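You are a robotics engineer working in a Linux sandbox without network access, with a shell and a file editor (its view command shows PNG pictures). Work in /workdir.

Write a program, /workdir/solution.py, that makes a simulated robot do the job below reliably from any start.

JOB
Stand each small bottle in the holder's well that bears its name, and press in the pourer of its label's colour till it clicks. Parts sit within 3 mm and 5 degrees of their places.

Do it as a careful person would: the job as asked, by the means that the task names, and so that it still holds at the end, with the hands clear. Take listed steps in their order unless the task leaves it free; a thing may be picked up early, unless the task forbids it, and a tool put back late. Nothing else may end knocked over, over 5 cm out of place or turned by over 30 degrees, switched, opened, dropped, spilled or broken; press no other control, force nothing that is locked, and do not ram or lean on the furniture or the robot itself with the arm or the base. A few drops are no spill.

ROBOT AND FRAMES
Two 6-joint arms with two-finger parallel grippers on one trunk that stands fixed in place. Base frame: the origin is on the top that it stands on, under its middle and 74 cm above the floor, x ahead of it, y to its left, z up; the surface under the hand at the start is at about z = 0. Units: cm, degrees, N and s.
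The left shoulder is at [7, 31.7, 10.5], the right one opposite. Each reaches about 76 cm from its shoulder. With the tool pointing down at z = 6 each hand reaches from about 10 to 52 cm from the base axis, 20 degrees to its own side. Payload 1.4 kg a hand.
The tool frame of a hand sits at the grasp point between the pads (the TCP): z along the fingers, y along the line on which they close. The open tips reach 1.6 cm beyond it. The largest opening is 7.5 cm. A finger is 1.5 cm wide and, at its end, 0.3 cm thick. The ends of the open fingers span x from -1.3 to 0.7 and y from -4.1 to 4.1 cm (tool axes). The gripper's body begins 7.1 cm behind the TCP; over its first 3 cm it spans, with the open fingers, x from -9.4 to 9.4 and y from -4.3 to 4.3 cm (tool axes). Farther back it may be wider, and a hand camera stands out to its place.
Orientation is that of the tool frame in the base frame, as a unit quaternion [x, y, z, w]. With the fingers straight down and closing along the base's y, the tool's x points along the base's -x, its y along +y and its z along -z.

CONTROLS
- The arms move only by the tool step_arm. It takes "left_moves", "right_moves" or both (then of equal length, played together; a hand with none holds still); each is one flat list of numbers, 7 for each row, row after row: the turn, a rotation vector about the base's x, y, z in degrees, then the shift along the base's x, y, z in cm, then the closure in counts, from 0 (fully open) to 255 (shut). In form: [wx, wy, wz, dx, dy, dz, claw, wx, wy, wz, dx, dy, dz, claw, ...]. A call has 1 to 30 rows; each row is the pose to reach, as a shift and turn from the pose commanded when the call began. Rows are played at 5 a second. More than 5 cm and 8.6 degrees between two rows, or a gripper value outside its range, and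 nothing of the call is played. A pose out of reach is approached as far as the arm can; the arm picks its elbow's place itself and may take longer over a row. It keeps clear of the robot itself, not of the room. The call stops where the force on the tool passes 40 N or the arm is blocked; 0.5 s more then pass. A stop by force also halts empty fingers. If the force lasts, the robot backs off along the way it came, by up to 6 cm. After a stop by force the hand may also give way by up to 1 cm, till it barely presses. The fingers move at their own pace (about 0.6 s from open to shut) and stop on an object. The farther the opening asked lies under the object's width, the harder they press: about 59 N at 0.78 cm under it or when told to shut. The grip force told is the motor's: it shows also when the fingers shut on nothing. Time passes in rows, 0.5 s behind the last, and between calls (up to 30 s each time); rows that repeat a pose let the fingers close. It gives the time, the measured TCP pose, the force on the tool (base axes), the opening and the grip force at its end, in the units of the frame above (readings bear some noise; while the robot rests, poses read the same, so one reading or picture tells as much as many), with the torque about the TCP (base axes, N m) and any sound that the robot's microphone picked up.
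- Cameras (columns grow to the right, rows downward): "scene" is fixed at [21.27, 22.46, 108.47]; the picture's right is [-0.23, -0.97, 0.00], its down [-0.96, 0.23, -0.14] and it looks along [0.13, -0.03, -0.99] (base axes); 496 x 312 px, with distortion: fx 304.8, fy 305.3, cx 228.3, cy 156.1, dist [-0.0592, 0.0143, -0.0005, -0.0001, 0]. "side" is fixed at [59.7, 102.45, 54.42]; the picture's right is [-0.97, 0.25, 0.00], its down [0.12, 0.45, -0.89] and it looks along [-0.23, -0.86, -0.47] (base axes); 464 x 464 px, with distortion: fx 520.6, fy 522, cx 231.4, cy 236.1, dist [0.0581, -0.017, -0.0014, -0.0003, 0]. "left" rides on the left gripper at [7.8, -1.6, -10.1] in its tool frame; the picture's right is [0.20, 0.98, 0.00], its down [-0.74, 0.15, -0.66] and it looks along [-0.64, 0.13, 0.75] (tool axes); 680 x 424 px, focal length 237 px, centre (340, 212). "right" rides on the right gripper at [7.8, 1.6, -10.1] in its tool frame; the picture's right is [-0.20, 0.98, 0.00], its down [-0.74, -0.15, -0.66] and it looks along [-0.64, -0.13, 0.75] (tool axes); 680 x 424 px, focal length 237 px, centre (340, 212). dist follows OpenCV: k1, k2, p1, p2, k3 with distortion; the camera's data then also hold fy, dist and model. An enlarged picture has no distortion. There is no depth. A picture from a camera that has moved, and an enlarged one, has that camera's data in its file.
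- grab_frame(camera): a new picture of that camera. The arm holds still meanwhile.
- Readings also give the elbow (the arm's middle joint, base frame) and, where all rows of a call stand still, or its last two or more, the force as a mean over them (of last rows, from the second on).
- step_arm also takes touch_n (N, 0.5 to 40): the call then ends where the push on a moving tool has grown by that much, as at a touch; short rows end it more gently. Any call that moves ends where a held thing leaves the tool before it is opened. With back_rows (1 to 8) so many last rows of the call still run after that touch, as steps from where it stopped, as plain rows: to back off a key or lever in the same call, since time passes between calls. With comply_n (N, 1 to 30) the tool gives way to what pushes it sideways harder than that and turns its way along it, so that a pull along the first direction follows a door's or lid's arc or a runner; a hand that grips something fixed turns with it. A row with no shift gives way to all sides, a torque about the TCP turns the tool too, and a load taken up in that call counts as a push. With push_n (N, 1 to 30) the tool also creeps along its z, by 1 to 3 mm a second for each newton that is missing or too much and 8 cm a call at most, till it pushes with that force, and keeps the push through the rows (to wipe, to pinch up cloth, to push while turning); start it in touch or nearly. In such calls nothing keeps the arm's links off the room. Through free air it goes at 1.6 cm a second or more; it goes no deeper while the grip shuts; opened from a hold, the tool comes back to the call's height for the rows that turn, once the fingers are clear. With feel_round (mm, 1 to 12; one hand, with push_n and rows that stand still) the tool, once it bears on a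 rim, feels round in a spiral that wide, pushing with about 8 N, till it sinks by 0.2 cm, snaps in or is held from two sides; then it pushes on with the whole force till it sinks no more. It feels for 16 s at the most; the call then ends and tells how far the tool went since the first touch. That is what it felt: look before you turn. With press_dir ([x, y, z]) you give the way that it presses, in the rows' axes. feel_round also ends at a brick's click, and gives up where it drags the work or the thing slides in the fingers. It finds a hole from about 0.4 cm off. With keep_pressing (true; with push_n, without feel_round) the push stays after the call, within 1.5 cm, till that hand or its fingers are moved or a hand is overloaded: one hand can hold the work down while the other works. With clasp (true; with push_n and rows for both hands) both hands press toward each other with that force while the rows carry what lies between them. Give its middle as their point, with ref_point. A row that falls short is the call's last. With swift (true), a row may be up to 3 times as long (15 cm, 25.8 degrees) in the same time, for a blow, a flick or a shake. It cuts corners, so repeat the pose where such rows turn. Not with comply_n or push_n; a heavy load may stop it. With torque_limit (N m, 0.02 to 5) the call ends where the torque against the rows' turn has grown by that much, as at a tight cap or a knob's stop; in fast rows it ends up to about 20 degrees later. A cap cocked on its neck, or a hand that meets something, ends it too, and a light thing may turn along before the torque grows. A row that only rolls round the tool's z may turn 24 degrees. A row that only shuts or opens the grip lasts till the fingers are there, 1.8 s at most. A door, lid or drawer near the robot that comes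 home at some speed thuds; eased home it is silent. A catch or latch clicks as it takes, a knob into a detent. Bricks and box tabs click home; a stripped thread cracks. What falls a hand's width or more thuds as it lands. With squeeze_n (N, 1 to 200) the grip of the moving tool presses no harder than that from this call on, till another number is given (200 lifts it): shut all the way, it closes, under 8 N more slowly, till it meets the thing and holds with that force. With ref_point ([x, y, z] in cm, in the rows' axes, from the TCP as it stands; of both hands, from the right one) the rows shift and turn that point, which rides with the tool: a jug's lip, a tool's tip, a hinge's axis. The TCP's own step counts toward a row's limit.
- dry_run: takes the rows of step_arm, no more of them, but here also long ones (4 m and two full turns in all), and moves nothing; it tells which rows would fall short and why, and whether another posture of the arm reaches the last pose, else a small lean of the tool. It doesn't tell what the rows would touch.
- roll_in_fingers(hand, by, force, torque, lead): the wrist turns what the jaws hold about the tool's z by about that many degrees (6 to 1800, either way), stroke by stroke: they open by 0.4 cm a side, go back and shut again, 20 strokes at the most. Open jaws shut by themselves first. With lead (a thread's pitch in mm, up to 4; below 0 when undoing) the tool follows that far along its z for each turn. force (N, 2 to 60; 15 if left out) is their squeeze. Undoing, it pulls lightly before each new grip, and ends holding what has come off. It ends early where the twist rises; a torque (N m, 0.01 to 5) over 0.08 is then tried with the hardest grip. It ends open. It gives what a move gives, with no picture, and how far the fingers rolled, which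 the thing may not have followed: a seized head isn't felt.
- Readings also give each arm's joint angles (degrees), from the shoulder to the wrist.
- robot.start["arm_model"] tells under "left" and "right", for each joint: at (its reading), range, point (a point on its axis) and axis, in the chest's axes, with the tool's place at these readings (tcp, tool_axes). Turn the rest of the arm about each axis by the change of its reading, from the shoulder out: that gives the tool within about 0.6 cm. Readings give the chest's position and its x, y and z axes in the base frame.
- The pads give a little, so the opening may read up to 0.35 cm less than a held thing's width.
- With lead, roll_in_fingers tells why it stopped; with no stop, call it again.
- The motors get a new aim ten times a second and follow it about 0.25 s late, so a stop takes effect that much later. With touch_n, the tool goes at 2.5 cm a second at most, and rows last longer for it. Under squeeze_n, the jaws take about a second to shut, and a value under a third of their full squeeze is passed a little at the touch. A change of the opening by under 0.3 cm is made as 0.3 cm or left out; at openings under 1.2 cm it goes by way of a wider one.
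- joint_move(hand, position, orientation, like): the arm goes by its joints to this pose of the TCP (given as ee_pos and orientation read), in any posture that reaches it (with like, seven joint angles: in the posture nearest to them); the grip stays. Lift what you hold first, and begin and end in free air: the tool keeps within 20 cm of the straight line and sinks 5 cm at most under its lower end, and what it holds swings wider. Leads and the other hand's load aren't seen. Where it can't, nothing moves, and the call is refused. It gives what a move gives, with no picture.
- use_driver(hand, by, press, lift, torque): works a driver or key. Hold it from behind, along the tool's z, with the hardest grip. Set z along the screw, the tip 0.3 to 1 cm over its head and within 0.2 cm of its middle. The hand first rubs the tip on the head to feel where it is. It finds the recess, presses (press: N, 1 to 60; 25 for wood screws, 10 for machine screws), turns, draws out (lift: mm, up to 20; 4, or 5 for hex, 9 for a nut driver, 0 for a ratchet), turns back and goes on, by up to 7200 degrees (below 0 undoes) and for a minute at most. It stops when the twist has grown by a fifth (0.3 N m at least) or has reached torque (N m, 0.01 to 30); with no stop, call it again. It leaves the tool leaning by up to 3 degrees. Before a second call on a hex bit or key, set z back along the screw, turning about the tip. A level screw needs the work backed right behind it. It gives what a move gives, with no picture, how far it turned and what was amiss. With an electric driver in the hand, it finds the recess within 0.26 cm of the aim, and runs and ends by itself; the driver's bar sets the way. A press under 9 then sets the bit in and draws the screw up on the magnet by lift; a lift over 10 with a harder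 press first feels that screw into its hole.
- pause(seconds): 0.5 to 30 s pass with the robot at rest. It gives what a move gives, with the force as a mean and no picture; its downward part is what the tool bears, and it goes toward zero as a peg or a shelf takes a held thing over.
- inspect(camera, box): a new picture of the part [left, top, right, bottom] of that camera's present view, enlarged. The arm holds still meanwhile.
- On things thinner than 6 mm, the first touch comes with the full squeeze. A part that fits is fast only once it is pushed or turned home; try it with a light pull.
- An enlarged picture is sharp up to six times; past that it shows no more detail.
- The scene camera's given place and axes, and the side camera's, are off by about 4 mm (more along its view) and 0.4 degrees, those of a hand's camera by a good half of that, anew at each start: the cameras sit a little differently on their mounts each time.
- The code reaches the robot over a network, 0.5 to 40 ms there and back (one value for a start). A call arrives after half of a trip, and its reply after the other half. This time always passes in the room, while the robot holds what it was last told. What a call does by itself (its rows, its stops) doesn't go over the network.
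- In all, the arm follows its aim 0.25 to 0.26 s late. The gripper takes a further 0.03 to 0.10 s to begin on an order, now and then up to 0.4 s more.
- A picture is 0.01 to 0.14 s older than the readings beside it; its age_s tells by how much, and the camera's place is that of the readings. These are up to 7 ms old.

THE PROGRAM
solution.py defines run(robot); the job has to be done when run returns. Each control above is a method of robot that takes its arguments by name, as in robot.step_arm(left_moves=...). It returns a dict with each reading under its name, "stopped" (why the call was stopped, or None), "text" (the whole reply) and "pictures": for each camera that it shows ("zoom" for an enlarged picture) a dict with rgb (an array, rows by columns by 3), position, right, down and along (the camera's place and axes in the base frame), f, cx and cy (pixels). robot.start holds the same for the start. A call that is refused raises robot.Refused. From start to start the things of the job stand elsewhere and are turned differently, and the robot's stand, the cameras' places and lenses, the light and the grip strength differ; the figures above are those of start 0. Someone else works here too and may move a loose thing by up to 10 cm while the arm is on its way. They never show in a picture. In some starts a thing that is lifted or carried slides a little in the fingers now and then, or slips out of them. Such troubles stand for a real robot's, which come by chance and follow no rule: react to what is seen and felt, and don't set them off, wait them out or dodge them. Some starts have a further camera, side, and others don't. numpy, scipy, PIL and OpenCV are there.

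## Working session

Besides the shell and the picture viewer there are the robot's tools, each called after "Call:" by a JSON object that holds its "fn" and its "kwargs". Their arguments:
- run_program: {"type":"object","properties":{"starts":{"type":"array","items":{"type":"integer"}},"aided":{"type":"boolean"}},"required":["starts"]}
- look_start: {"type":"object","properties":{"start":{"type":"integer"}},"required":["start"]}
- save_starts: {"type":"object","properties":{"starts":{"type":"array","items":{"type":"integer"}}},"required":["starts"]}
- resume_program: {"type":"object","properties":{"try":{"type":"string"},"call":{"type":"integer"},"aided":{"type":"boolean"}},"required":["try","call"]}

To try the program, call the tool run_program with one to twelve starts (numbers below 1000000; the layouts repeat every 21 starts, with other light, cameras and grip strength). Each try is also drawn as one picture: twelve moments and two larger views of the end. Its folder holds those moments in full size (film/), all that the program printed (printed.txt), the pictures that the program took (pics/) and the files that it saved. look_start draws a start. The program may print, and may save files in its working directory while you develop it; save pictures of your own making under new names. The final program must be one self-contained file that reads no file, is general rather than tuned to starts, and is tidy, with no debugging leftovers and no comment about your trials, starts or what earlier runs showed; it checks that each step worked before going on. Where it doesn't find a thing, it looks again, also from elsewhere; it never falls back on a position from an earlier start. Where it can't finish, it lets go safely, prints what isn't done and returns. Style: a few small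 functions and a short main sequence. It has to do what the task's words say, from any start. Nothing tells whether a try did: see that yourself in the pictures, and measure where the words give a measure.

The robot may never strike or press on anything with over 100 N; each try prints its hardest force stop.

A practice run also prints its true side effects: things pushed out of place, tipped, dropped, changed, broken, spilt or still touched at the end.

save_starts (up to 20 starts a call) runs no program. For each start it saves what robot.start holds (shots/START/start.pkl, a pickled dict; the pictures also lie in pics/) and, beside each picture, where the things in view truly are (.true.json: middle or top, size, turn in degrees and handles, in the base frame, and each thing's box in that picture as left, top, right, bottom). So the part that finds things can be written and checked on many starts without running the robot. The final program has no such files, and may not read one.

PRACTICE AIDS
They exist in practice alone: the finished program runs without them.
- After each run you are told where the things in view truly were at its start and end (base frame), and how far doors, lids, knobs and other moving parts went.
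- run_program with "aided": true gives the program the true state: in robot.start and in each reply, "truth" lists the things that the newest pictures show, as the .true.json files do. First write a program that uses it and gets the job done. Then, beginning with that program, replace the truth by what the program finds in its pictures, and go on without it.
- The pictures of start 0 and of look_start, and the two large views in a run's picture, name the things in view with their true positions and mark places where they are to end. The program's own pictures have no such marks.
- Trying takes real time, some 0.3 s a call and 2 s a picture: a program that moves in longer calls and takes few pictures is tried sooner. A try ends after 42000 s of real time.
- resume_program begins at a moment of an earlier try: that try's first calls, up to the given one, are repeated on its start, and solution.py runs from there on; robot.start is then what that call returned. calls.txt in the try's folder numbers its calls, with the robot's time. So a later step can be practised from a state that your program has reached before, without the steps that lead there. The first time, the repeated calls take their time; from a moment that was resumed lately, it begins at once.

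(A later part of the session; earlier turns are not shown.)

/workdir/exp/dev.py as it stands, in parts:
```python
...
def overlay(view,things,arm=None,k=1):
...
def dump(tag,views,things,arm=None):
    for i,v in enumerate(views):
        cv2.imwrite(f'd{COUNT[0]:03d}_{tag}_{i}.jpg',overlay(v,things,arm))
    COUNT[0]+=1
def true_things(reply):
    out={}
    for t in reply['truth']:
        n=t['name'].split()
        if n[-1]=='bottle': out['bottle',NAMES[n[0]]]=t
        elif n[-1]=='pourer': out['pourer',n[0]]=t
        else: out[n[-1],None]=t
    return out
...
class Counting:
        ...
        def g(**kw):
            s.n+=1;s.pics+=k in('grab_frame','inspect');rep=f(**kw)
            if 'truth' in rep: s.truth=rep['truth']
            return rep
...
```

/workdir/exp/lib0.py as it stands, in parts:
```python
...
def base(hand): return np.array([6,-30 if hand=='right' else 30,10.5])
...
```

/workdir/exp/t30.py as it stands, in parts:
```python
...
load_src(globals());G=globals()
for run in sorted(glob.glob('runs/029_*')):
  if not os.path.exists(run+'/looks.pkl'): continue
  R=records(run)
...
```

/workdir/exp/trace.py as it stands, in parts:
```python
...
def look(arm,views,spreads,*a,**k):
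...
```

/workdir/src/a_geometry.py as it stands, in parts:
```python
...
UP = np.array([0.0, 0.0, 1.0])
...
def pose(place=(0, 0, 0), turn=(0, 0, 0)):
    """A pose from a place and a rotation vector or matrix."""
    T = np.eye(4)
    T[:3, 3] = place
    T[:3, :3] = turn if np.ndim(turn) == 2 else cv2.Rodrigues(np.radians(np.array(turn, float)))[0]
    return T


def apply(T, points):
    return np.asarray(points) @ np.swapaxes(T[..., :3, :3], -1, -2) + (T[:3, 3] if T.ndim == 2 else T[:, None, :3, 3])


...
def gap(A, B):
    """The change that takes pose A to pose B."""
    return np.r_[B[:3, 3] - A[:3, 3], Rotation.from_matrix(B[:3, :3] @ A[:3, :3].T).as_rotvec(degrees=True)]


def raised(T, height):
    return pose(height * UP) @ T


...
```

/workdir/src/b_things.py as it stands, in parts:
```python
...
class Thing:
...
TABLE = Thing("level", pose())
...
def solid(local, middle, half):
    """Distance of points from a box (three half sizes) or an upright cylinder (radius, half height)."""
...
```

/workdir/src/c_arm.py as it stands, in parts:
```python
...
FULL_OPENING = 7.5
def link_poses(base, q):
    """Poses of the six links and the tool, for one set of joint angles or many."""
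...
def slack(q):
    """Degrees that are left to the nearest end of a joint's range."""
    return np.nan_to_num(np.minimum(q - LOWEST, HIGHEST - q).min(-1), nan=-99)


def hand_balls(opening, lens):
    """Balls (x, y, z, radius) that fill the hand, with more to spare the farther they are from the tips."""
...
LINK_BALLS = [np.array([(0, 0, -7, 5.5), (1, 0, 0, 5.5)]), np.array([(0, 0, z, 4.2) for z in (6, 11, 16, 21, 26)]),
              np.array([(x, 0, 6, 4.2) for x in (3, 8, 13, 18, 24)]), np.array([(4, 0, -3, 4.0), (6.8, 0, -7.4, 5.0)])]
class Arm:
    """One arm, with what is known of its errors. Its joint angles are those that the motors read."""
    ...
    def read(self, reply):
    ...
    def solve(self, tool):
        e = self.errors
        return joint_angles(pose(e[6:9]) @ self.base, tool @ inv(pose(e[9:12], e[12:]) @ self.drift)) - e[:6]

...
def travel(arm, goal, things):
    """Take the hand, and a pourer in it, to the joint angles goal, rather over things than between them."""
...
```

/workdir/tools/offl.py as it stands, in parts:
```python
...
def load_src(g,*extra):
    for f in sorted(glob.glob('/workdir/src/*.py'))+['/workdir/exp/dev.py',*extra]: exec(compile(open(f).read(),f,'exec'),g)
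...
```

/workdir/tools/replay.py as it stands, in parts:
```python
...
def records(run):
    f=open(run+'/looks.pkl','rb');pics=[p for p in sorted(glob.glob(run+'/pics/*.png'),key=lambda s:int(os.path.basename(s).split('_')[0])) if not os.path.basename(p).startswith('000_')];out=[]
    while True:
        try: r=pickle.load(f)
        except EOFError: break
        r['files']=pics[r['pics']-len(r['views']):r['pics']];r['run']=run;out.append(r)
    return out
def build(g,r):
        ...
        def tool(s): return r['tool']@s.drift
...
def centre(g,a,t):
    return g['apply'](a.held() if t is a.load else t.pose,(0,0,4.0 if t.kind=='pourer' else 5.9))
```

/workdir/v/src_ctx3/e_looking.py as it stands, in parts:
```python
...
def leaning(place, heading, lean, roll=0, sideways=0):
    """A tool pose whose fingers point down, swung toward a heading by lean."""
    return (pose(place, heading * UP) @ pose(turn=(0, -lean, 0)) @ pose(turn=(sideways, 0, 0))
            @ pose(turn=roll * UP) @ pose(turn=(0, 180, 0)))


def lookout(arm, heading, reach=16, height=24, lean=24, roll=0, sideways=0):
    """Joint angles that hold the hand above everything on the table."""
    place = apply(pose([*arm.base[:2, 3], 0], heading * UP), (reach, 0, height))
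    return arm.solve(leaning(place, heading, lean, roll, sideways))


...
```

```bash
cd /workdir; python3 - <<'E'
import pickle
d=pickle.load(open('shots/0/start.pkl','rb'))
print(d['arm_model']['right']['range'],d['arm_model']['left']['range']); print(d['arm_model'].keys(), [k for k in d])
E
grep -h -B1 -m1 'out of reach' runs/028*/log.txt runs/029_start48/log.txt | cut -c1-300; cat tools/build.sh
```

```text
[[-148.0, 173.0], [-88.0, 118.0], [0.0, 0.0], [2.0, 175.0], [-88.0, 88.0], [2.0, 178.0], [-118.0, 118.0]] [[-148.0, 173.0], [-88.0, 118.0], [0.0, 0.0], [2.0, 175.0], [-88.0, 88.0], [2.0, 178.0], [-118.0, 118.0]]
dict_keys(['left', 'right']) ['stopped', 'text', 't', 'left_ee_pos', 'left_orientation', 'left_contact_force', 'left_wrist_torque', 'left_opening', 'left_finger_force', 'left_joint angles', 'left_elbow', 'right_ee_pos', 'right_orientation', 'right_contact_force', 'right_wrist_torque', 'right_opening', 'right_finger_force', 'right_joint angles', 'right_elbow', 'chest position', 'chest axes', 'pictures', 'arm_model']
132 t=231.4 n5 held [56.14 44.55  3.14] aim-q [-0.26 -1.24  0.6  -0.76  0.73 -0.31] F [-1.09 -0.38  0.15] op 2.84 
!! take a pose is out of reach
--
388 t=581.3 n7 held [ 7.95 -7.33  3.25] aim-q [-0.05 -1.1   0.07 -0.47  0.48 -0.61] F [ 0.5  0.6 -0.7] op 3.62 
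389 t=582.7 n9 held [ 7.94 -7.34  3.22] aim-q [ 1.42  3.18  0.01 -0.41  0.46  2.84] F [0.1 0.3 0.6] op 3.62 {'right hand out of reach, approached as far as the arm can': "row 4 (row 4: the arm would meet the robot's body; short by 0.5 cm and 1.0 degrees)"}
--
657 t=1030.0 n5 held [  9.38 -14.54   7.23] aim-q [ 0.06  0.53 -0.61  0.71  0.74 -0.46] F [-0.02 -1.71 -0.57] op 5.18 
659 t=1039.7 n40 held [  3.45 -16.47   7.38] aim-q [-0.62  0.89  1.59 -0.32 -0.83  1.96] F [-0.7 -0.6  0.6] op 5.18 {'right hand out of reach, approached as far as the arm can': "row 9 (row 9: the arm would meet the robot's body; short by 0.7 cm and 2.0 degrees)"}
--
403 t=621.8 n5 held [ 33.96 -15.25  23.49] aim-q [-0.33  0.8  -1.01 -0.33  0.54 -0.43] F [-1.16 -0.13 -0.73] op 5.23 
404 t=626.9 n23 held [ 14.26 -17.49   8.74] aim-q [-0.95  0.13  2.07  0.5  -1.97  0.22] F [0.5 0.3 0.2] op 5.23 {'right hand out of reach, approached as far as the arm can': "row 22 (row 22: the arm would meet the robot's body; short by 1.2 cm and 2.0 degrees)"}
#!/bin/bash
# build.sh [extra files...]  -> solution.py
cd /workdir; cat src/*.py "$@" > solution.py; python3 -m py_compile solution.py && wc -l solution.py
```

```bash
cd /workdir; cat > exp/e10.py <<'E'
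def run(robot):
    arm=Arm(robot,'right');idle=Arm(robot,'left')
    fixed=[Thing("pole", pose()), Thing("arm", pose([*idle.base[:2, 3], 0], idle.q[0] * UP))]
    travel(arm,lookout(arm,30),[TABLE,*fixed])
    out=[];origin=link_poses(arm.base,arm.aim)[-1];rng=np.random.default_rng(1)
    while len(out)<900:
        h=rng.uniform(-20,125);r=rng.uniform(6,36);z=rng.uniform(1.5,16)
        T=leaning(apply(pose([*arm.base[:2,3],0],h*UP),(r,0,z)),rng.uniform(0,360),rng.uniform(0,70) if rng.random()<.7 else rng.uniform(0,15),rng.uniform(0,360))
        q=arm.solve(T)
        if not slack(q)>0: continue
        op=FULL_OPENING
        rooms=arm.rooms(q[None],[TABLE,*fixed],op)[0]
        if rooms[2]<0 or not -1.5<min(rooms[1],rooms[3],rooms[4])<7: continue
        up=arm.solve(raised(T,24-z))
        if not slack(up)>0: up=lookout(arm,h)
        qs=np.vstack([np.linspace(arm.aim,up,7)[1:],np.linspace(up,q,21)[1:]])
        rows=[[*g[3:],*g[:3],0] for g in (gap(origin,T) for T in link_poses(arm.base,qs)[-1])]
        try: rep=robot.dry_run(right_moves=np.ravel(rows).tolist())
        except robot.Refused as e: print(e);continue
        out.append((qs,{k:v for k,v in rep.items() if k!='pictures'}))
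    pickle.dump((out,arm.base,arm.lens,[t.pose for t in fixed]),open('dry.pkl','wb'))
    for o in out[:3]: print(o[1])
    T=link_poses(arm.base,arm.q)[-1]
    print(arm.aim-arm.q)
    rep=robot.joint_move(hand='right',position=list(T[:3,3]),orientation=list(Rotation.from_matrix(T[:3,:3]).as_quat()))
    q=arm.q.copy();arm.read(rep);print(rep['text'],arm.q-q)
E
tools/build.sh exp/dev.py exp/e10.py
```

```text
1426 solution.py
```

Call:
{"fn": "run_program", "kwargs": {"starts": [50]}}

```text
start 50: the program ran to its end; ended at 11 s after 902 calls; force stops 0; side effects: none; picture: runs/030_start50/film.png
truly, at the start (base frame, cm): spiced rum bottle middle [28.6, 9.2, 5.9], turned -154.0 degrees; peach syrup bottle middle [14.0, -7.0, 5.9], turned 62.0 degrees; basil syrup bottle middle [50.7, -20.7, 5.9], turned -147.0 degrees; cacao syrup bottle middle [59.1, -33.0, 5.9], turned -139.0 degrees; blue pourer middle [13.2, -21.7, 1.5], turned -129.0 degrees; orange pourer middle [42.6, -17.0, 1.5], turned -161.0 degrees; green pourer middle [16.2, -40.1, 1.5], turned -139.0 degrees; red pourer middle [31.6, -6.7, 1.5], turned 10.0 degrees; pourer block middle [27.6, -29.0, 1.4], turned -45.0 degrees; leaflet middle [61.8, -4.0, 13.3], turned -56.0 degrees
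truly, at the end (base frame, cm): spiced rum bottle middle [28.6, 9.2, 5.9], turned -154.0 degrees; peach syrup bottle middle [14.0, -7.0, 5.9], turned 62.0 degrees; basil syrup bottle middle [50.7, -20.7, 5.9], turned -147.0 degrees; cacao syrup bottle middle [59.1, -33.0, 5.9], turned -139.0 degrees; blue pourer middle [13.2, -21.7, 1.5], turned -129.0 degrees; orange pourer middle [42.6, -17.0, 1.5], turned -161.0 degrees; green pourer middle [16.2, -40.1, 1.5], turned -139.0 degrees; red pourer middle [31.6, -6.7, 1.5], turned 10.0 degrees; pourer block middle [27.6, -29.0, 1.4], turned -45.0 degrees; leaflet middle [61.8, -4.0, 13.3], turned -56.0 degrees
{'stopped': None, 'text': 'every row is in reach', 'every row is in reach': ''}
{'stopped': None, 'text': 'every row is in reach', 'every row is in reach': ''}
{'stopped': None, 'text': 'every row is in reach', 'every row is in reach': ''}
[ 0.87  0.08  0.34  0.63 -0.83 -0.1 ]
t: 10.5
left_ee_pos: [38.78, 22.05, 11.94]
left_orientation: [0.003, 1.0, -0.004, -0.007]
left_contact_force: [0.3, -1.1, 0.0]
left_wrist_torque: [0.02, 0.06, -0.02]
left_opening: 7.5
left_finger_force: 0.0
left_joint angles: [11.9, 24.9, 0.0, 75.5, 80.3, 89.5, 11.5]
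left_elbow: [18.79, 27.32, 34.4]
right_ee_pos: [19.67, -22.25, 23.96]
right_orientation: [-0.255, 0.944, 0.054, 0.203]
right_contact_force: [0.4, 0.6, 0.2]
right_wrist_torque: [-0.03, -0.01, -0.01]
right_opening: 7.5
right_finger_force: 0.0
right_joint angles: [29.5, -29.6, 0.0, 99.0, 86.2, 89.7, -0.8]
right_elbow: [-3.59, -35.41, 33.5]
chest position: [-0.01, -0.0, 10.5]
chest axes: [[1.0, 0.0, 0.0], [0.0, 1.0, 0.0], [0.0, 0.0, 1.0]] [0.09 0.04 0.06 0.01 0.09 0.  ]
```

```bash
cd /workdir; cat > exp/t31.py <<'E'
from tools.offl import *
import re
load_src(globals());G=globals()
out,base,lens,fx=pickle.load(open('runs/030_start50/dry.pkl','rb'))
print(Counter(re.sub(r'[0-9.]+','N',o[1]['text'])[:200] for o in out).most_common(8))
for o in [o for o in out if 'body' in o[1]['text']][:3]: print(o[1]['text'])
E
python3 - < exp/t31.py
```

```text
[('every row is in reach', 761), ("right hand would fall short: row N, N (row N: the arm would meet the robot's body; short by N cm and N degrees; no clear posture reaches the last pose from here; it does with the tool turned by [-N, N", 11), ("right hand would fall short: row N (row N: the arm would meet the robot's body; short by N cm and N degrees; no clear posture reaches the last pose from here; it does with the tool turned by [-N, -N, ", 8), ("right hand would fall short: row N, N, N (row N: the arm would meet the robot's body; short by N cm and N degrees; no clear posture reaches the last pose from here)", 8), ("right hand would fall short: row N, N (row N: the arm would meet the robot's body; short by N cm and N degrees; no clear posture reaches the last pose from here)", 8), ("right hand would fall short: row N (row N: the arm would meet the robot's body; short by N cm and N degrees; no clear posture reaches the last pose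 from here; it does with the tool turned by [-N, N, -", 7), ("right hand would fall short: row N (row N: the arm would meet the robot's body; short by N cm and N degrees; no clear posture reaches the last pose from here)", 7), ("right hand would fall short: row N (row N: the arm would meet the robot's body; short by N cm and N degrees; no clear posture reaches the last pose from here; it does with the tool turned by [-N, N, N", 6)]
right hand would fall short: row 26 (row 26: the arm would meet the robot's body; short by 0.9 cm and 5.0 degrees; no clear posture reaches the last pose from here; it does with the tool turned by [-15.0, -1.0, 2.0] degrees about the base axes)
right hand would fall short: row 22, 23, 24, 25, 26 (row 22: the arm would meet the robot's body; short by 0.4 cm and 3.0 degrees; no clear posture reaches the last pose from here; it does with the tool turned by [15.0, 0.0, 2.0] degrees about the base axes)
right hand would fall short: row 25, 26 (row 25: the arm would meet the robot's body; short by 0.6 cm and 2.0 degrees; no clear posture reaches the last pose from here; it does with the tool turned by [-11.0, 10.0, -1.0] degrees about the base axes)
```

```bash
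cd /workdir; cat > exp/t31.py <<'E'
from tools.offl import *
import re
load_src(globals());G=globals()
out,base,lens,fx=pickle.load(open('runs/030_start50/dry.pkl','rb'))
class R: start=pickle.load(open('shots/8/start.pkl','rb'))
arm=Arm(R,'right');arm.base=base
things=[TABLE,Thing('pole',fx[0]),Thing('arm',fx[1])]
good=[];bad=[]
for qs,rep in out:
    m=re.search(r'\(row (\d+): ([^;]*); short by ([0-9.]+) cm and ([0-9.]+)',rep['text'])
    if not m: good+=list(qs[-8:]);continue
    k=int(m[1])-1
    if 'body' not in m[2]: print(m[2],qs[k]);continue
    good+=list(qs[max(k-6,0):k]);bad.append(qs[k])
good,bad=np.array(good),np.array(bad);pickle.dump((good,bad,base),open('v/body.pkl','wb'))
rg,rb=arm.rooms(good,things,7.5),arm.rooms(bad,things,7.5)
print(len(good),len(bad))
o=np.argsort(np.min(rb[:,[1,3]],1))
for i in o[::4]: print(rb[i,1:],bad[i].round(0),arm.tool(bad[i])[:3,3])
print(np.percentile(rg[:,1],[0,1,5,20]),np.percentile(rg[:,3],[0,1,5,20]))
E
python3 - < exp/t31.py
```

```text
joint 4 at its end (1 is at the shoulder) [128.59 -21.72   7.59  -5.41   7.01  98.03]
joint 6 at its end (1 is at the shoulder) [130.72 -19.69  34.22 -14.59  -2.64  81.04]
joint 6 at its end (1 is at the shoulder) [117.18 -32.92  28.2  -20.   -33.62 106.54]
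joint 6 at its end (1 is at the shoulder) [132.26 -22.74  40.9   -9.44  -1.23  77.73]
joint 4 at its end (1 is at the shoulder) [121.84 -25.71  32.92  -6.14  14.49  92.41]
joint 4 at its end (1 is at the shoulder) [142.5  -43.75  42.66  -9.82  -1.65  73.  ]
joint 6 at its end (1 is at the shoulder) [123.48 -14.26  27.64  -9.15   0.87  89.63]
joint 6 at its end (1 is at the shoulder) [-43.49 -21.93  52.96 -15.7   41.79 -97.7 ]
joint 6 at its end (1 is at the shoulder) [102.86 -30.25  37.24  -6.51  -0.67 113.77]
6857 130
[ 3.7   9.87 -5.2  22.19] [108.  -9.  26.  -6. -13. -22.] [  3.54 -15.75  12.51]
[15.03 20.07 -4.25 21.18] [119. -15.  12. -20. -27.  60.] [ 3.4  -2.55 23.65]
[16.71 18.76 -3.76 22.79] [106. -39.  39. -60. -12. -58.] [-2.23 -1.28 22.9 ]
[ 2.97 11.71 -3.07 23.44] [113. -11.  24. -10. -23.  12.] [  6.2  -11.8   14.73]
[ 4.79  8.48 -1.78 25.4 ] [133.  -2.  25. -17. -44. -26.] [-0.03 -8.56 12.39]
[ 2.7   1.42 -1.43 25.97] [111. -13.  49. -24.  -8.  94.] [  6.72 -13.62   3.89]
[-1.15  7.21  6.06 33.46] [124. -35.  47. -13.  -2.  25.] [  2.99 -21.51   8.95]
[ 5.26  4.58 -0.97 25.73] [117. -11.  40. -19.  -9.  94.] [  4.4  -11.06   6.95]
[ 6.74  4.19 -0.93 21.36] [ 58.   4.  47. -25.  59. -76.] [ 1.26 -6.23 11.22]
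[-0.82 12.52 13.46 36.17] [ 78. -60.  47.  -7. -27.  78.] [ 18.74 -24.95  15.7 ]
[-0.75  4.66 14.06 28.83] [ 49. -29.  48. -14. -13. -47.] [ 12.22 -23.57   7.14]
[-0.68  3.81 22.9  38.23] [  6. -21.  48. -27.   2.  26.] [ 19.24 -30.11   5.52]
[-0.61  7.68  8.09 27.25] [ 76. -34.  45. -12.  -1.  53.] [ 12.1  -21.03   9.35]
[-0.52  7.37  6.83 34.17] [128. -33.  44. -11.   9.  45.] [  0.65 -22.24   9.45]
[ 6.17 16.73 -0.41 25.3 ] [121. -13.  12. -16.   2.   7.] [ -5.88 -10.1   18.45]
[-0.37  8.54  3.55 28.88] [  63.  -34.   45.   -5.   14. -106.] [  3.91 -16.26  10.91]
[-0.32  5.91 14.83 36.64] [ 14. -30.  48. -17.   1. -47.] [ 15.38 -24.15   7.54]
[-0.27  4.58 17.33 43.74] [-38. -23.  49. -17.   3. -25.] [ 14.43 -32.96   6.32]
[-0.16  3.96 17.63 38.83] [-22. -39.  54. -26.  -7. -70.] [ 19.31 -33.2    6.13]
[ 6.67 16.31 -0.11 25.13] [120. -10.  10.  -4.  -4. -21.] [ -4.17 -13.48  18.09]
[-0.04  3.11  4.66 32.03] [122. -31.  54. -27.   1.  45.] [  1.94 -18.57   4.86]
[ 0.04  2.89 11.29 29.58] [ 28. -41.  59. -29.   4. -92.] [ 16.05 -18.23   5.23]
[ 0.1   4.96  6.98 26.18] [ 75. -30.  51. -20.   6. -64.] [  3.53 -17.25   6.76]
[ 0.34  4.01  4.96 27.54] [ 88. -35.  54. -24.  -3.  78.] [ 11.77 -17.11   5.99]
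[ 0.51  4.39  2.16 26.68] [ 95. -27.  49. -16. -25. -91.] [  7.87 -16.95   6.39]
[ 1.63  3.07  0.65 23.69] [ 92. -16.  52. -27. -19.  49.] [ 14.04 -17.65   5.17]
[ 0.79  5.42  9.42 27.3 ] [ 46. -20.  48. -18.  21. -31.] [  7.19 -17.2    7.92]
[ 8.02 18.47  0.9  25.78] [126.  -7.   2.  -7.   1.  32.] [-6.58 -9.24 20.48]
[ 7.63 15.95  1.14 25.73] [124.  -8.  10.  -4.  -2.  38.] [ -2.91 -10.93  17.78]
[ 1.41  3.23  4.03 23.64] [ 65. -16.  44. -12. -10. -91.] [  9.83 -18.15   5.95]
[ 1.89  3.9   3.38 30.42] [123. -23.  49. -26.  -9.  49.] [  3.45 -15.66   5.93]
[ 2.15  5.14  2.08 25.14] [ 91. -28.  48. -25.  -0.  41.] [  8.65 -16.48   6.99]
[ 3.18  4.22  2.49 21.65] [ 85. -16.  44. -21.  -1. -38.] [  4.95 -16.77   6.21]
[-1.35 -0.31  0.67  2.4 ] [-7.3  -2.18 -0.61  1.98]
```

```bash
cd /workdir; cat > exp/t32.py <<'E'
from tools.offl import *
load_src(globals());G=globals()
good,bad,base=pickle.load(open('v/body.pkl','rb'))
from scipy.optimize import minimize
def seg(P,a,b):
    d=b-a;t=np.clip(((P-a)*d).sum(-1,keepdims=True)/(d*d).sum(-1,keepdims=True),0,1);return norm(P-a-t*d,axis=-1)
def feats(q):
    L=link_poses(base,q);return L
Lg,Lb=feats(good),feats(bad)
sh=base[:3,3]
# which single tool point / which body point tells most?
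def polex(L): return np.min([np.hypot(*apply(T,g[:,:3]).transpose(2,0,1)[:2]).min(1) for T,g in zip(L[2:4],LINK_BALLS[2:])]+[np.hypot(*apply(L[-1],[(0,0,z) for z in (0,-5,-10)]).transpose(2,0,1)[:2]).min(1)],0)
pg,pb=polex(Lg),polex(Lb);print(np.percentile(pg,[0,1,5]),np.percentile(pb,[0,10,30,50,70]))
res=[]
for x in (-8,-6,-4.4,-2,0,3,6):
  for z in (0,-3,-6,-9,-12,-15,-18):
    for name,f in [('base%d'%h,lambda P,L,h=h:seg(P,sh*[1,1,0],sh*[1,1,0]+h*UP)) for h in (1,6,10,15)]+[('pole%d'%h,lambda P,L,h=h:seg(P,UP*0,h*UP)) for h in (1,10,20,40)]+[('upper',lambda P,L:seg(P,L[1][:,:3,3],L[2][:,:3,3]))]:
        a=f(apply(Lg[-1],[(x,0,z)])[:,0],Lg);b=f(apply(Lb[-1],[(x,0,z)])[:,0],Lb);th=np.percentile(a,.03)
        res.append(((b<th).sum(),x,z,name,round(th,2)))
for r in sorted(res)[::-1][:12]: print(r)
print([r for r in sorted(res)[::-1] if 'pole' in r[3]][:6])
E
python3 - < exp/t32.py
```

```text
[1.44 5.67 7.61] [ 1.48  6.31  9.95 12.16 17.65]
(np.int64(11), -4.4, -6, 'upper', np.float64(10.9))
(np.int64(11), -4.4, -6, 'base10', np.float64(12.74))
(np.int64(8), -8, 0, 'base6', np.float64(11.1))
(np.int64(7), -4.4, 0, 'base15', np.float64(10.98))
(np.int64(7), -4.4, 0, 'base10', np.float64(10.98))
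(np.int64(7), -4.4, -3, 'upper', np.float64(9.76))
(np.int64(7), -4.4, -3, 'base10', np.float64(11.79))
(np.int64(7), -6, 0, 'base6', np.float64(11.4))
(np.int64(7), -6, 0, 'base15', np.float64(10.94))
(np.int64(7), -6, 0, 'base10', np.float64(10.94))
(np.int64(7), -6, -3, 'upper', np.float64(9.58))
(np.int64(7), -6, -3, 'base6', np.float64(12.48))
[(np.int64(6), 0, 0, 'pole40', np.float64(4.45)), (np.int64(5), 0, -3, 'pole40', np.float64(4.9)), (np.int64(4), 3, -3, 'pole40', np.float64(4.02)), (np.int64(4), 3, -6, 'pole40', np.float64(4.57)), (np.int64(4), 0, 0, 'pole20', np.float64(4.48)), (np.int64(4), -2, 0, 'pole40', np.float64(3.91))]
```

```bash
cd /workdir; cat > exp/t33.py <<'E'
from tools.offl import *
load_src(globals());G=globals()
good,bad,base=pickle.load(open('v/body.pkl','rb'))
class R: start=pickle.load(open('shots/8/start.pkl','rb'))
arm=Arm(R,'right');arm.base=base
def parts(qs):
    L=link_poses(base,qs);balls=hand_balls(7.5,arm.lens);P=apply(L[-1],balls[:,:3]);r=balls[:,3]
    return L,P,r
Lg,Pg,r=parts(good);Lb,Pb,_=parts(bad)
pole=Thing('pole',pose())
rg,rb=[arm.rooms(q,[pole],7.5) for q in (good,bad)]
e=[-9,-1,-.25,.5,1,1.5,2,3,4,9]
for k,o in ((1,2),(2,1)):
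  print(np.histogram(rg[rg[:,o]>4,k],e)[0],np.histogram(rb[rb[:,o]>4,k],e)[0])
print(np.histogram(rg[:,1:].min(1),e)[0],np.histogram(rb[:,1:].min(1),e)[0])
# the beam between the shoulders?
for rad,h in ((4,2),(6,2),(6,4),(8,2),(8,3),(3,6)):
  f=lambda P:(solid(P,(4,0,0),(rad,40,h))-r).min(1)
  m=rb[:,1:].min(1)>1;print(rad,h,np.percentile(f(Pg),[0,.5,2]),np.sort(f(Pb)[m]).round(1))
for q,x in zip(bad[m],rb[m]): print(q.round(0),x,arm.tool(q)[:3,3],arm.tool(q)[:3,0],arm.tool(q)[:3,2])
E
python3 - < exp/t33.py
```

```text
[  10   58  163  163  228  276  637  612 2203] [ 4 25 21  2  2  2  2  0  0]
[179 201 198 156 173 172 290 235 807] [18  8  5  6  5  0  0  0  0]
[ 245  305  432  392  475  512 1029  894 2505] [28 41 27 14  7  6  7  0  0]
4 2 [-1.97  0.55  2.35] [ 0.1  0.8  1.2  1.4  1.4  1.6  1.9  2.1  2.2  2.3  2.7  3.1  3.2  3.6  4.3 14.4 16.  16.  16.1 19. ]
6 2 [-1.97  0.11  1.68] [-0.4  0.1  1.   1.1  1.2  1.3  1.6  1.9  2.1  2.2  2.3  2.7  2.8  3.1  4.3 14.  15.5 15.7 15.7 18.6]
6 4 [-3.97 -1.55  0.07] [-1.9 -1.2 -0.9 -0.8 -0.7 -0.6 -0.1  0.1  0.2  0.3  0.7  0.9  0.9  1.1  2.3 12.  13.7 13.7 13.7 16.7]
8 2 [-1.97 -0.12  1.22] [-0.4  0.1  0.7  0.9  1.2  1.2  1.3  1.9  2.1  2.2  2.3  2.7  2.8  3.1  4.3 14.  14.8 15.4 15.5 18.5]
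8 3 [-2.97 -1.02  0.32] [-1.4 -0.9 -0.2 -0.1  0.2  0.2  0.3  0.9  1.1  1.2  1.3  1.7  1.8  2.1  3.3 13.  13.8 14.4 14.5 17.5]
3 6 [-3.53 -1.79 -0.33] [-2.1 -2.1 -2.  -2.  -1.6 -1.5 -1.4 -1.2 -1.1 -0.9 -0.8 -0.2  0.3  0.6  2.6 10.6 12.3 12.5 12.7 15.5]
[124.  -8.  10.  -4.  -2.  38.] [2.45 7.63 1.14] [ -2.91 -10.93  17.78] [ 0.95 -0.3  -0.01] [ 0.01  0.06 -1.  ]
[ 88. -27.  47. -17. -16. -98.] [15.4   1.86  3.32] [  6.79 -15.54   6.5 ] [-0.95  0.17 -0.27] [ 0.27 -0.06 -0.96]
[126.  -7.   6. -12.  -0.  23.] [10.02  7.1   1.09] [-6.94 -9.06 18.76] [ 0.84 -0.5  -0.2 ] [-0.13  0.18 -0.97]
[123. -12.   3. -11.   4.  11.] [8.7  6.54 1.1 ] [ -7.24 -10.2   22.16] [ 0.66 -0.67 -0.35] [-0.24  0.25 -0.94]
[ 63. -25.  57. -38. -60. -52.] [20.01  2.07 11.81] [ 23.51 -23.32   7.5 ] [-0.61 -0.31 -0.73] [ 0.79 -0.35 -0.5 ]
[ 85. -16.  44. -21.  -1. -38.] [19.32  3.18  2.49] [  4.95 -16.77   6.21] [-0.68 -0.73  0.08] [ 0.01 -0.12 -0.99]
[129. -10.  45. -18. -26. -62.] [15.94  2.42  3.56] [  1.41 -18.48   4.89] [-0.26 -0.94 -0.23] [ 0.51  0.07 -0.86]
[131. -10.  10. -13. -14.  -3.] [10.58  6.    1.21] [ -5.82 -10.27  18.6 ] [ 0.59 -0.77 -0.23] [ 0.05  0.32 -0.95]
[126.  -7.   6.  -8.  -1.  24.] [6.26 6.45 1.23] [ -5.82 -10.03  18.98] [ 0.85 -0.5  -0.15] [-0.09  0.15 -0.99]
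[ 21.  -8.  48. -18.  17. -61.] [16.37  1.99 13.66] [ 13.25 -18.12   5.68] [-0.63  0.66  0.41] [-0.43  0.14 -0.89]
[112. -31.  63. -40. -32.  62.] [13.62  2.48  2.99] [ 12.41 -13.62   5.54] [ 0.89 -0.19  0.42] [ 0.46  0.3  -0.84]
[ 65. -16.  44. -12. -10. -91.] [9.91 1.41 4.03] [  9.83 -18.15   5.95] [-0.9   0.4  -0.17] [ 0.03 -0.33 -0.94]
[ 86. -39.  60. -36.   4. -93.] [16.54  1.95  3.83] [  1.57 -13.01   4.69] [-0.99  0.1   0.08] [-0.05  0.25 -0.97]
[123. -23.  49. -26.  -9.  49.] [24.32  1.89  3.38] [  3.45 -15.66   5.93] [ 0.98 -0.14  0.12] [ 0.13  0.08 -0.99]
[ 91. -28.  48. -25.  -0.  41.] [22.55  2.15  2.08] [  8.65 -16.48   6.99] [ 0.68 -0.73 -0.06] [-0.    0.08 -1.  ]
[ 80. -25.  51. -30.   2. -37.] [26.47  2.46  4.56] [  5.21 -16.     5.07] [-0.73 -0.68 -0.03] [-0.02  0.07 -1.  ]
[140. -48.  56. -29. -12.  79.] [8.23 1.5  6.16] [ -0.62 -14.51   9.41] [0.81 0.57 0.11] [-0.15  0.39 -0.91]
[143. -20.  51. -24.  -7.  68.] [4.75 1.29 7.98] [ -0.49 -17.65   4.8 ] [0.84 0.52 0.15] [ 0.17  0.02 -0.99]
[ 83.  -8.  40. -19.   1. -41.] [16.69  3.88  2.75] [  4.59 -16.09   6.3 ] [-0.74 -0.65  0.18] [-0.04 -0.22 -0.98]
[ 86. -12.  41. -18.  -1. -50.] [15.91  3.08  1.69] [  3.92 -16.4    6.54] [-0.81 -0.57  0.11] [ 0.   -0.2  -0.98]
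```

View /workdir/start0/pics/000_side.png

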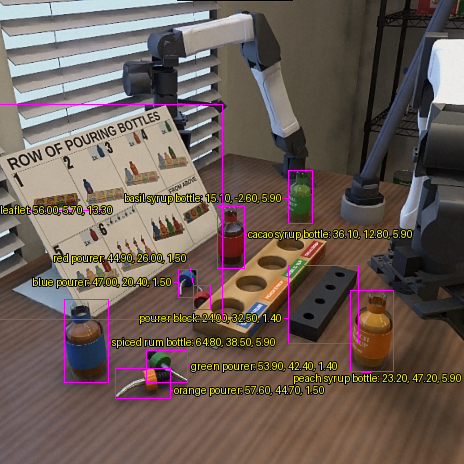

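```bash
cd /workdir; cat > exp/t34.py <<'E'
from tools.offl import *
from tools.replay import *
load_src(globals());G=globals()
ims=[]
for run in sorted(glob.glob('runs/029_*')):
  if not os.path.exists(run+'/looks.pkl'): continue
  R=records(run);n=Counter()
  for r in R:
    if r['by']!='sight': continue
    a,vs,sp=build(G,r);T=true_things(r)
    t=max([t for t in sp if sp[t] is not None and sp[t][3]>.15],key=lambda t:sp[t][3])
    p0=centre(G,a,t);sh=look(a,vs,sp,*r['args'])[0][t][:,0].max()
    if sh<.3:
      n[str(t)]+=1
      if n[str(t)]>2: continue
      tr=T.get((t.kind,t.colour));print(run[-2:],r['id'],t,'%.2f'%sh,p0,centre(G,a,t),tr and (tr['centre'],tr.get('tilt')))
      im=cv2.resize(overlay(vs[1],[t],a),(340,212),interpolation=cv2.INTER_AREA);cv2.putText(im,f"{run[-2:]} {r['id']}",(4,16),0,.6,(255,255,255),2);ims.append(im)
while len(ims)%4: ims.append(ims[0]*0)
cv2.imwrite('v/m.png',np.vstack([np.hstack(ims[i:i+4]) for i in range(0,len(ims),4)]))
E
python3 - < exp/t34.py
```

```text
44 22 green pourer 0.13 [17.52 10.45  1.5 ] [17.89 10.27  1.5 ] ([19.4, 9.6, 1.5], 90)
47 26 red pourer 0.10 [17.06 -8.9   1.5 ] [17.6  -9.09  1.5 ] ([15.4, -8.5, 1.5], 90)
48 22 orange pourer 0.14 [ 40.97 -41.57   1.5 ] [ 41.38 -41.69   1.5 ] ([45.1, -41.9, 1.5], 90)
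48 27 red pourer 0.22 [23.19  2.78  1.5 ] [23.42  2.18  1.5 ] ([24.4, 3.7, 1.5], 90)
48 67 orange pourer 0.16 [ 36.01 -13.94  14.89] [ 35.99 -13.97  14.85] ([37.5, -13.5, 15.9], 10)
48 152 green pourer 0.00 [ 15.14 -22.3    1.5 ] [ 15.14 -22.3    1.5 ] ([18.0, -19.7, 1.4], 90)
48 241 green pourer 0.03 [ 15.14 -22.3    1.5 ] [ 16.2  -21.92   1.5 ] ([16.5, -20.1, 1.5], 90)
50 38 orange pourer 0.08 [ 28.97 -42.6    1.5 ] [ 29.3  -42.13   1.5 ] ([30.4, -39.7, 1.5], 90)
50 43 blue pourer 0.00 [  7.69 -18.18   1.5 ] [  7.69 -18.07   1.5 ] ([13.0, -22.1, 1.5], 90)
50 44 blue pourer 0.00 [  7.69 -18.18   1.5 ] [  9.22 -19.86   1.5 ] ([13.0, -22.1, 1.5], 90)
50 94 green pourer 0.03 [ 37.11 -49.54   1.5 ] [ 36.71 -49.3    1.5 ] ([35.9, -49.0, 1.5], 90)
50 147 red pourer 0.12 [37.96 -4.91  1.5 ] [38.05 -4.8   1.5 ] ([36.7, -4.6, 1.4], 90)
50 158 orange bottle 0.25 [17.93 -0.24  5.9 ] [16.78 -1.6   5.9 ] ([20.0, 0.8, 2.7], 90)
50 159 orange bottle 0.21 [17.93 -0.24  5.9 ] [17.83 -1.91  5.9 ] ([20.0, 0.8, 2.7], 90)
50 591 green pourer 0.06 [ 37.81 -53.73   1.5 ] [ 37.76 -53.43   1.5 ] ([37.6, -53.9, 1.5], 90)
51 33 orange pourer 0.00 [25.45  2.51  1.48] [25.73  2.92  1.48] ([34.8, -1.7, 1.5], 90)
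51 34 orange pourer 0.00 [25.45  2.51  1.48] [25.83  3.07  1.48] ([35.1, 1.4, 1.1], 118)
52 41 orange pourer 0.09 [ 29.29 -35.15   1.5 ] [ 29.39 -34.44   1.5 ] ([29.9, -31.8, 1.5], 90)
52 108 blue pourer 0.00 [27.48 -4.69 14.91] [27.53 -4.62 15.53] ([16.8, -10.0, 1.5], 90)
52 109 blue pourer 0.00 [27.48 -4.69 14.91] [27.57 -4.7  15.53] ([16.8, -10.0, 1.5], 90)
52 131 orange bottle 0.21 [ 29.72 -17.27   6.9 ] [ 28.74 -16.72   6.9 ] ([15.6, -20.8, 5.9], 0)
52 132 orange bottle 0.19 [ 29.72 -17.27   6.9 ] [ 28.72 -16.72   6.9 ] ([15.6, -20.8, 5.9], 0)
53 22 blue pourer 0.08 [ 15.9  -17.53   1.5 ] [ 15.24 -18.16   1.5 ] ([13.6, -19.8, 1.5], 90)
53 27 orange pourer 0.00 [ 39.4 -47.4   1.5] [ 39.4 -47.4   1.5] ([42.1, -48.8, 1.5], 90)
53 32 red pourer 0.14 [17.92  1.21  1.5 ] [18.18  1.38  1.5 ] ([17.1, -0.1, 1.5], 90)
53 93 blue pourer 0.00 [ 13.67 -19.46   1.55] [ 13.67 -19.46   1.55] ([13.6, -19.8, 1.5], 90)
53 152 orange pourer 0.00 [ 36.59 -13.58  14.88] [ 36.62 -13.54  14.79] ([47.9, -5.4, 1.6], 90)
```

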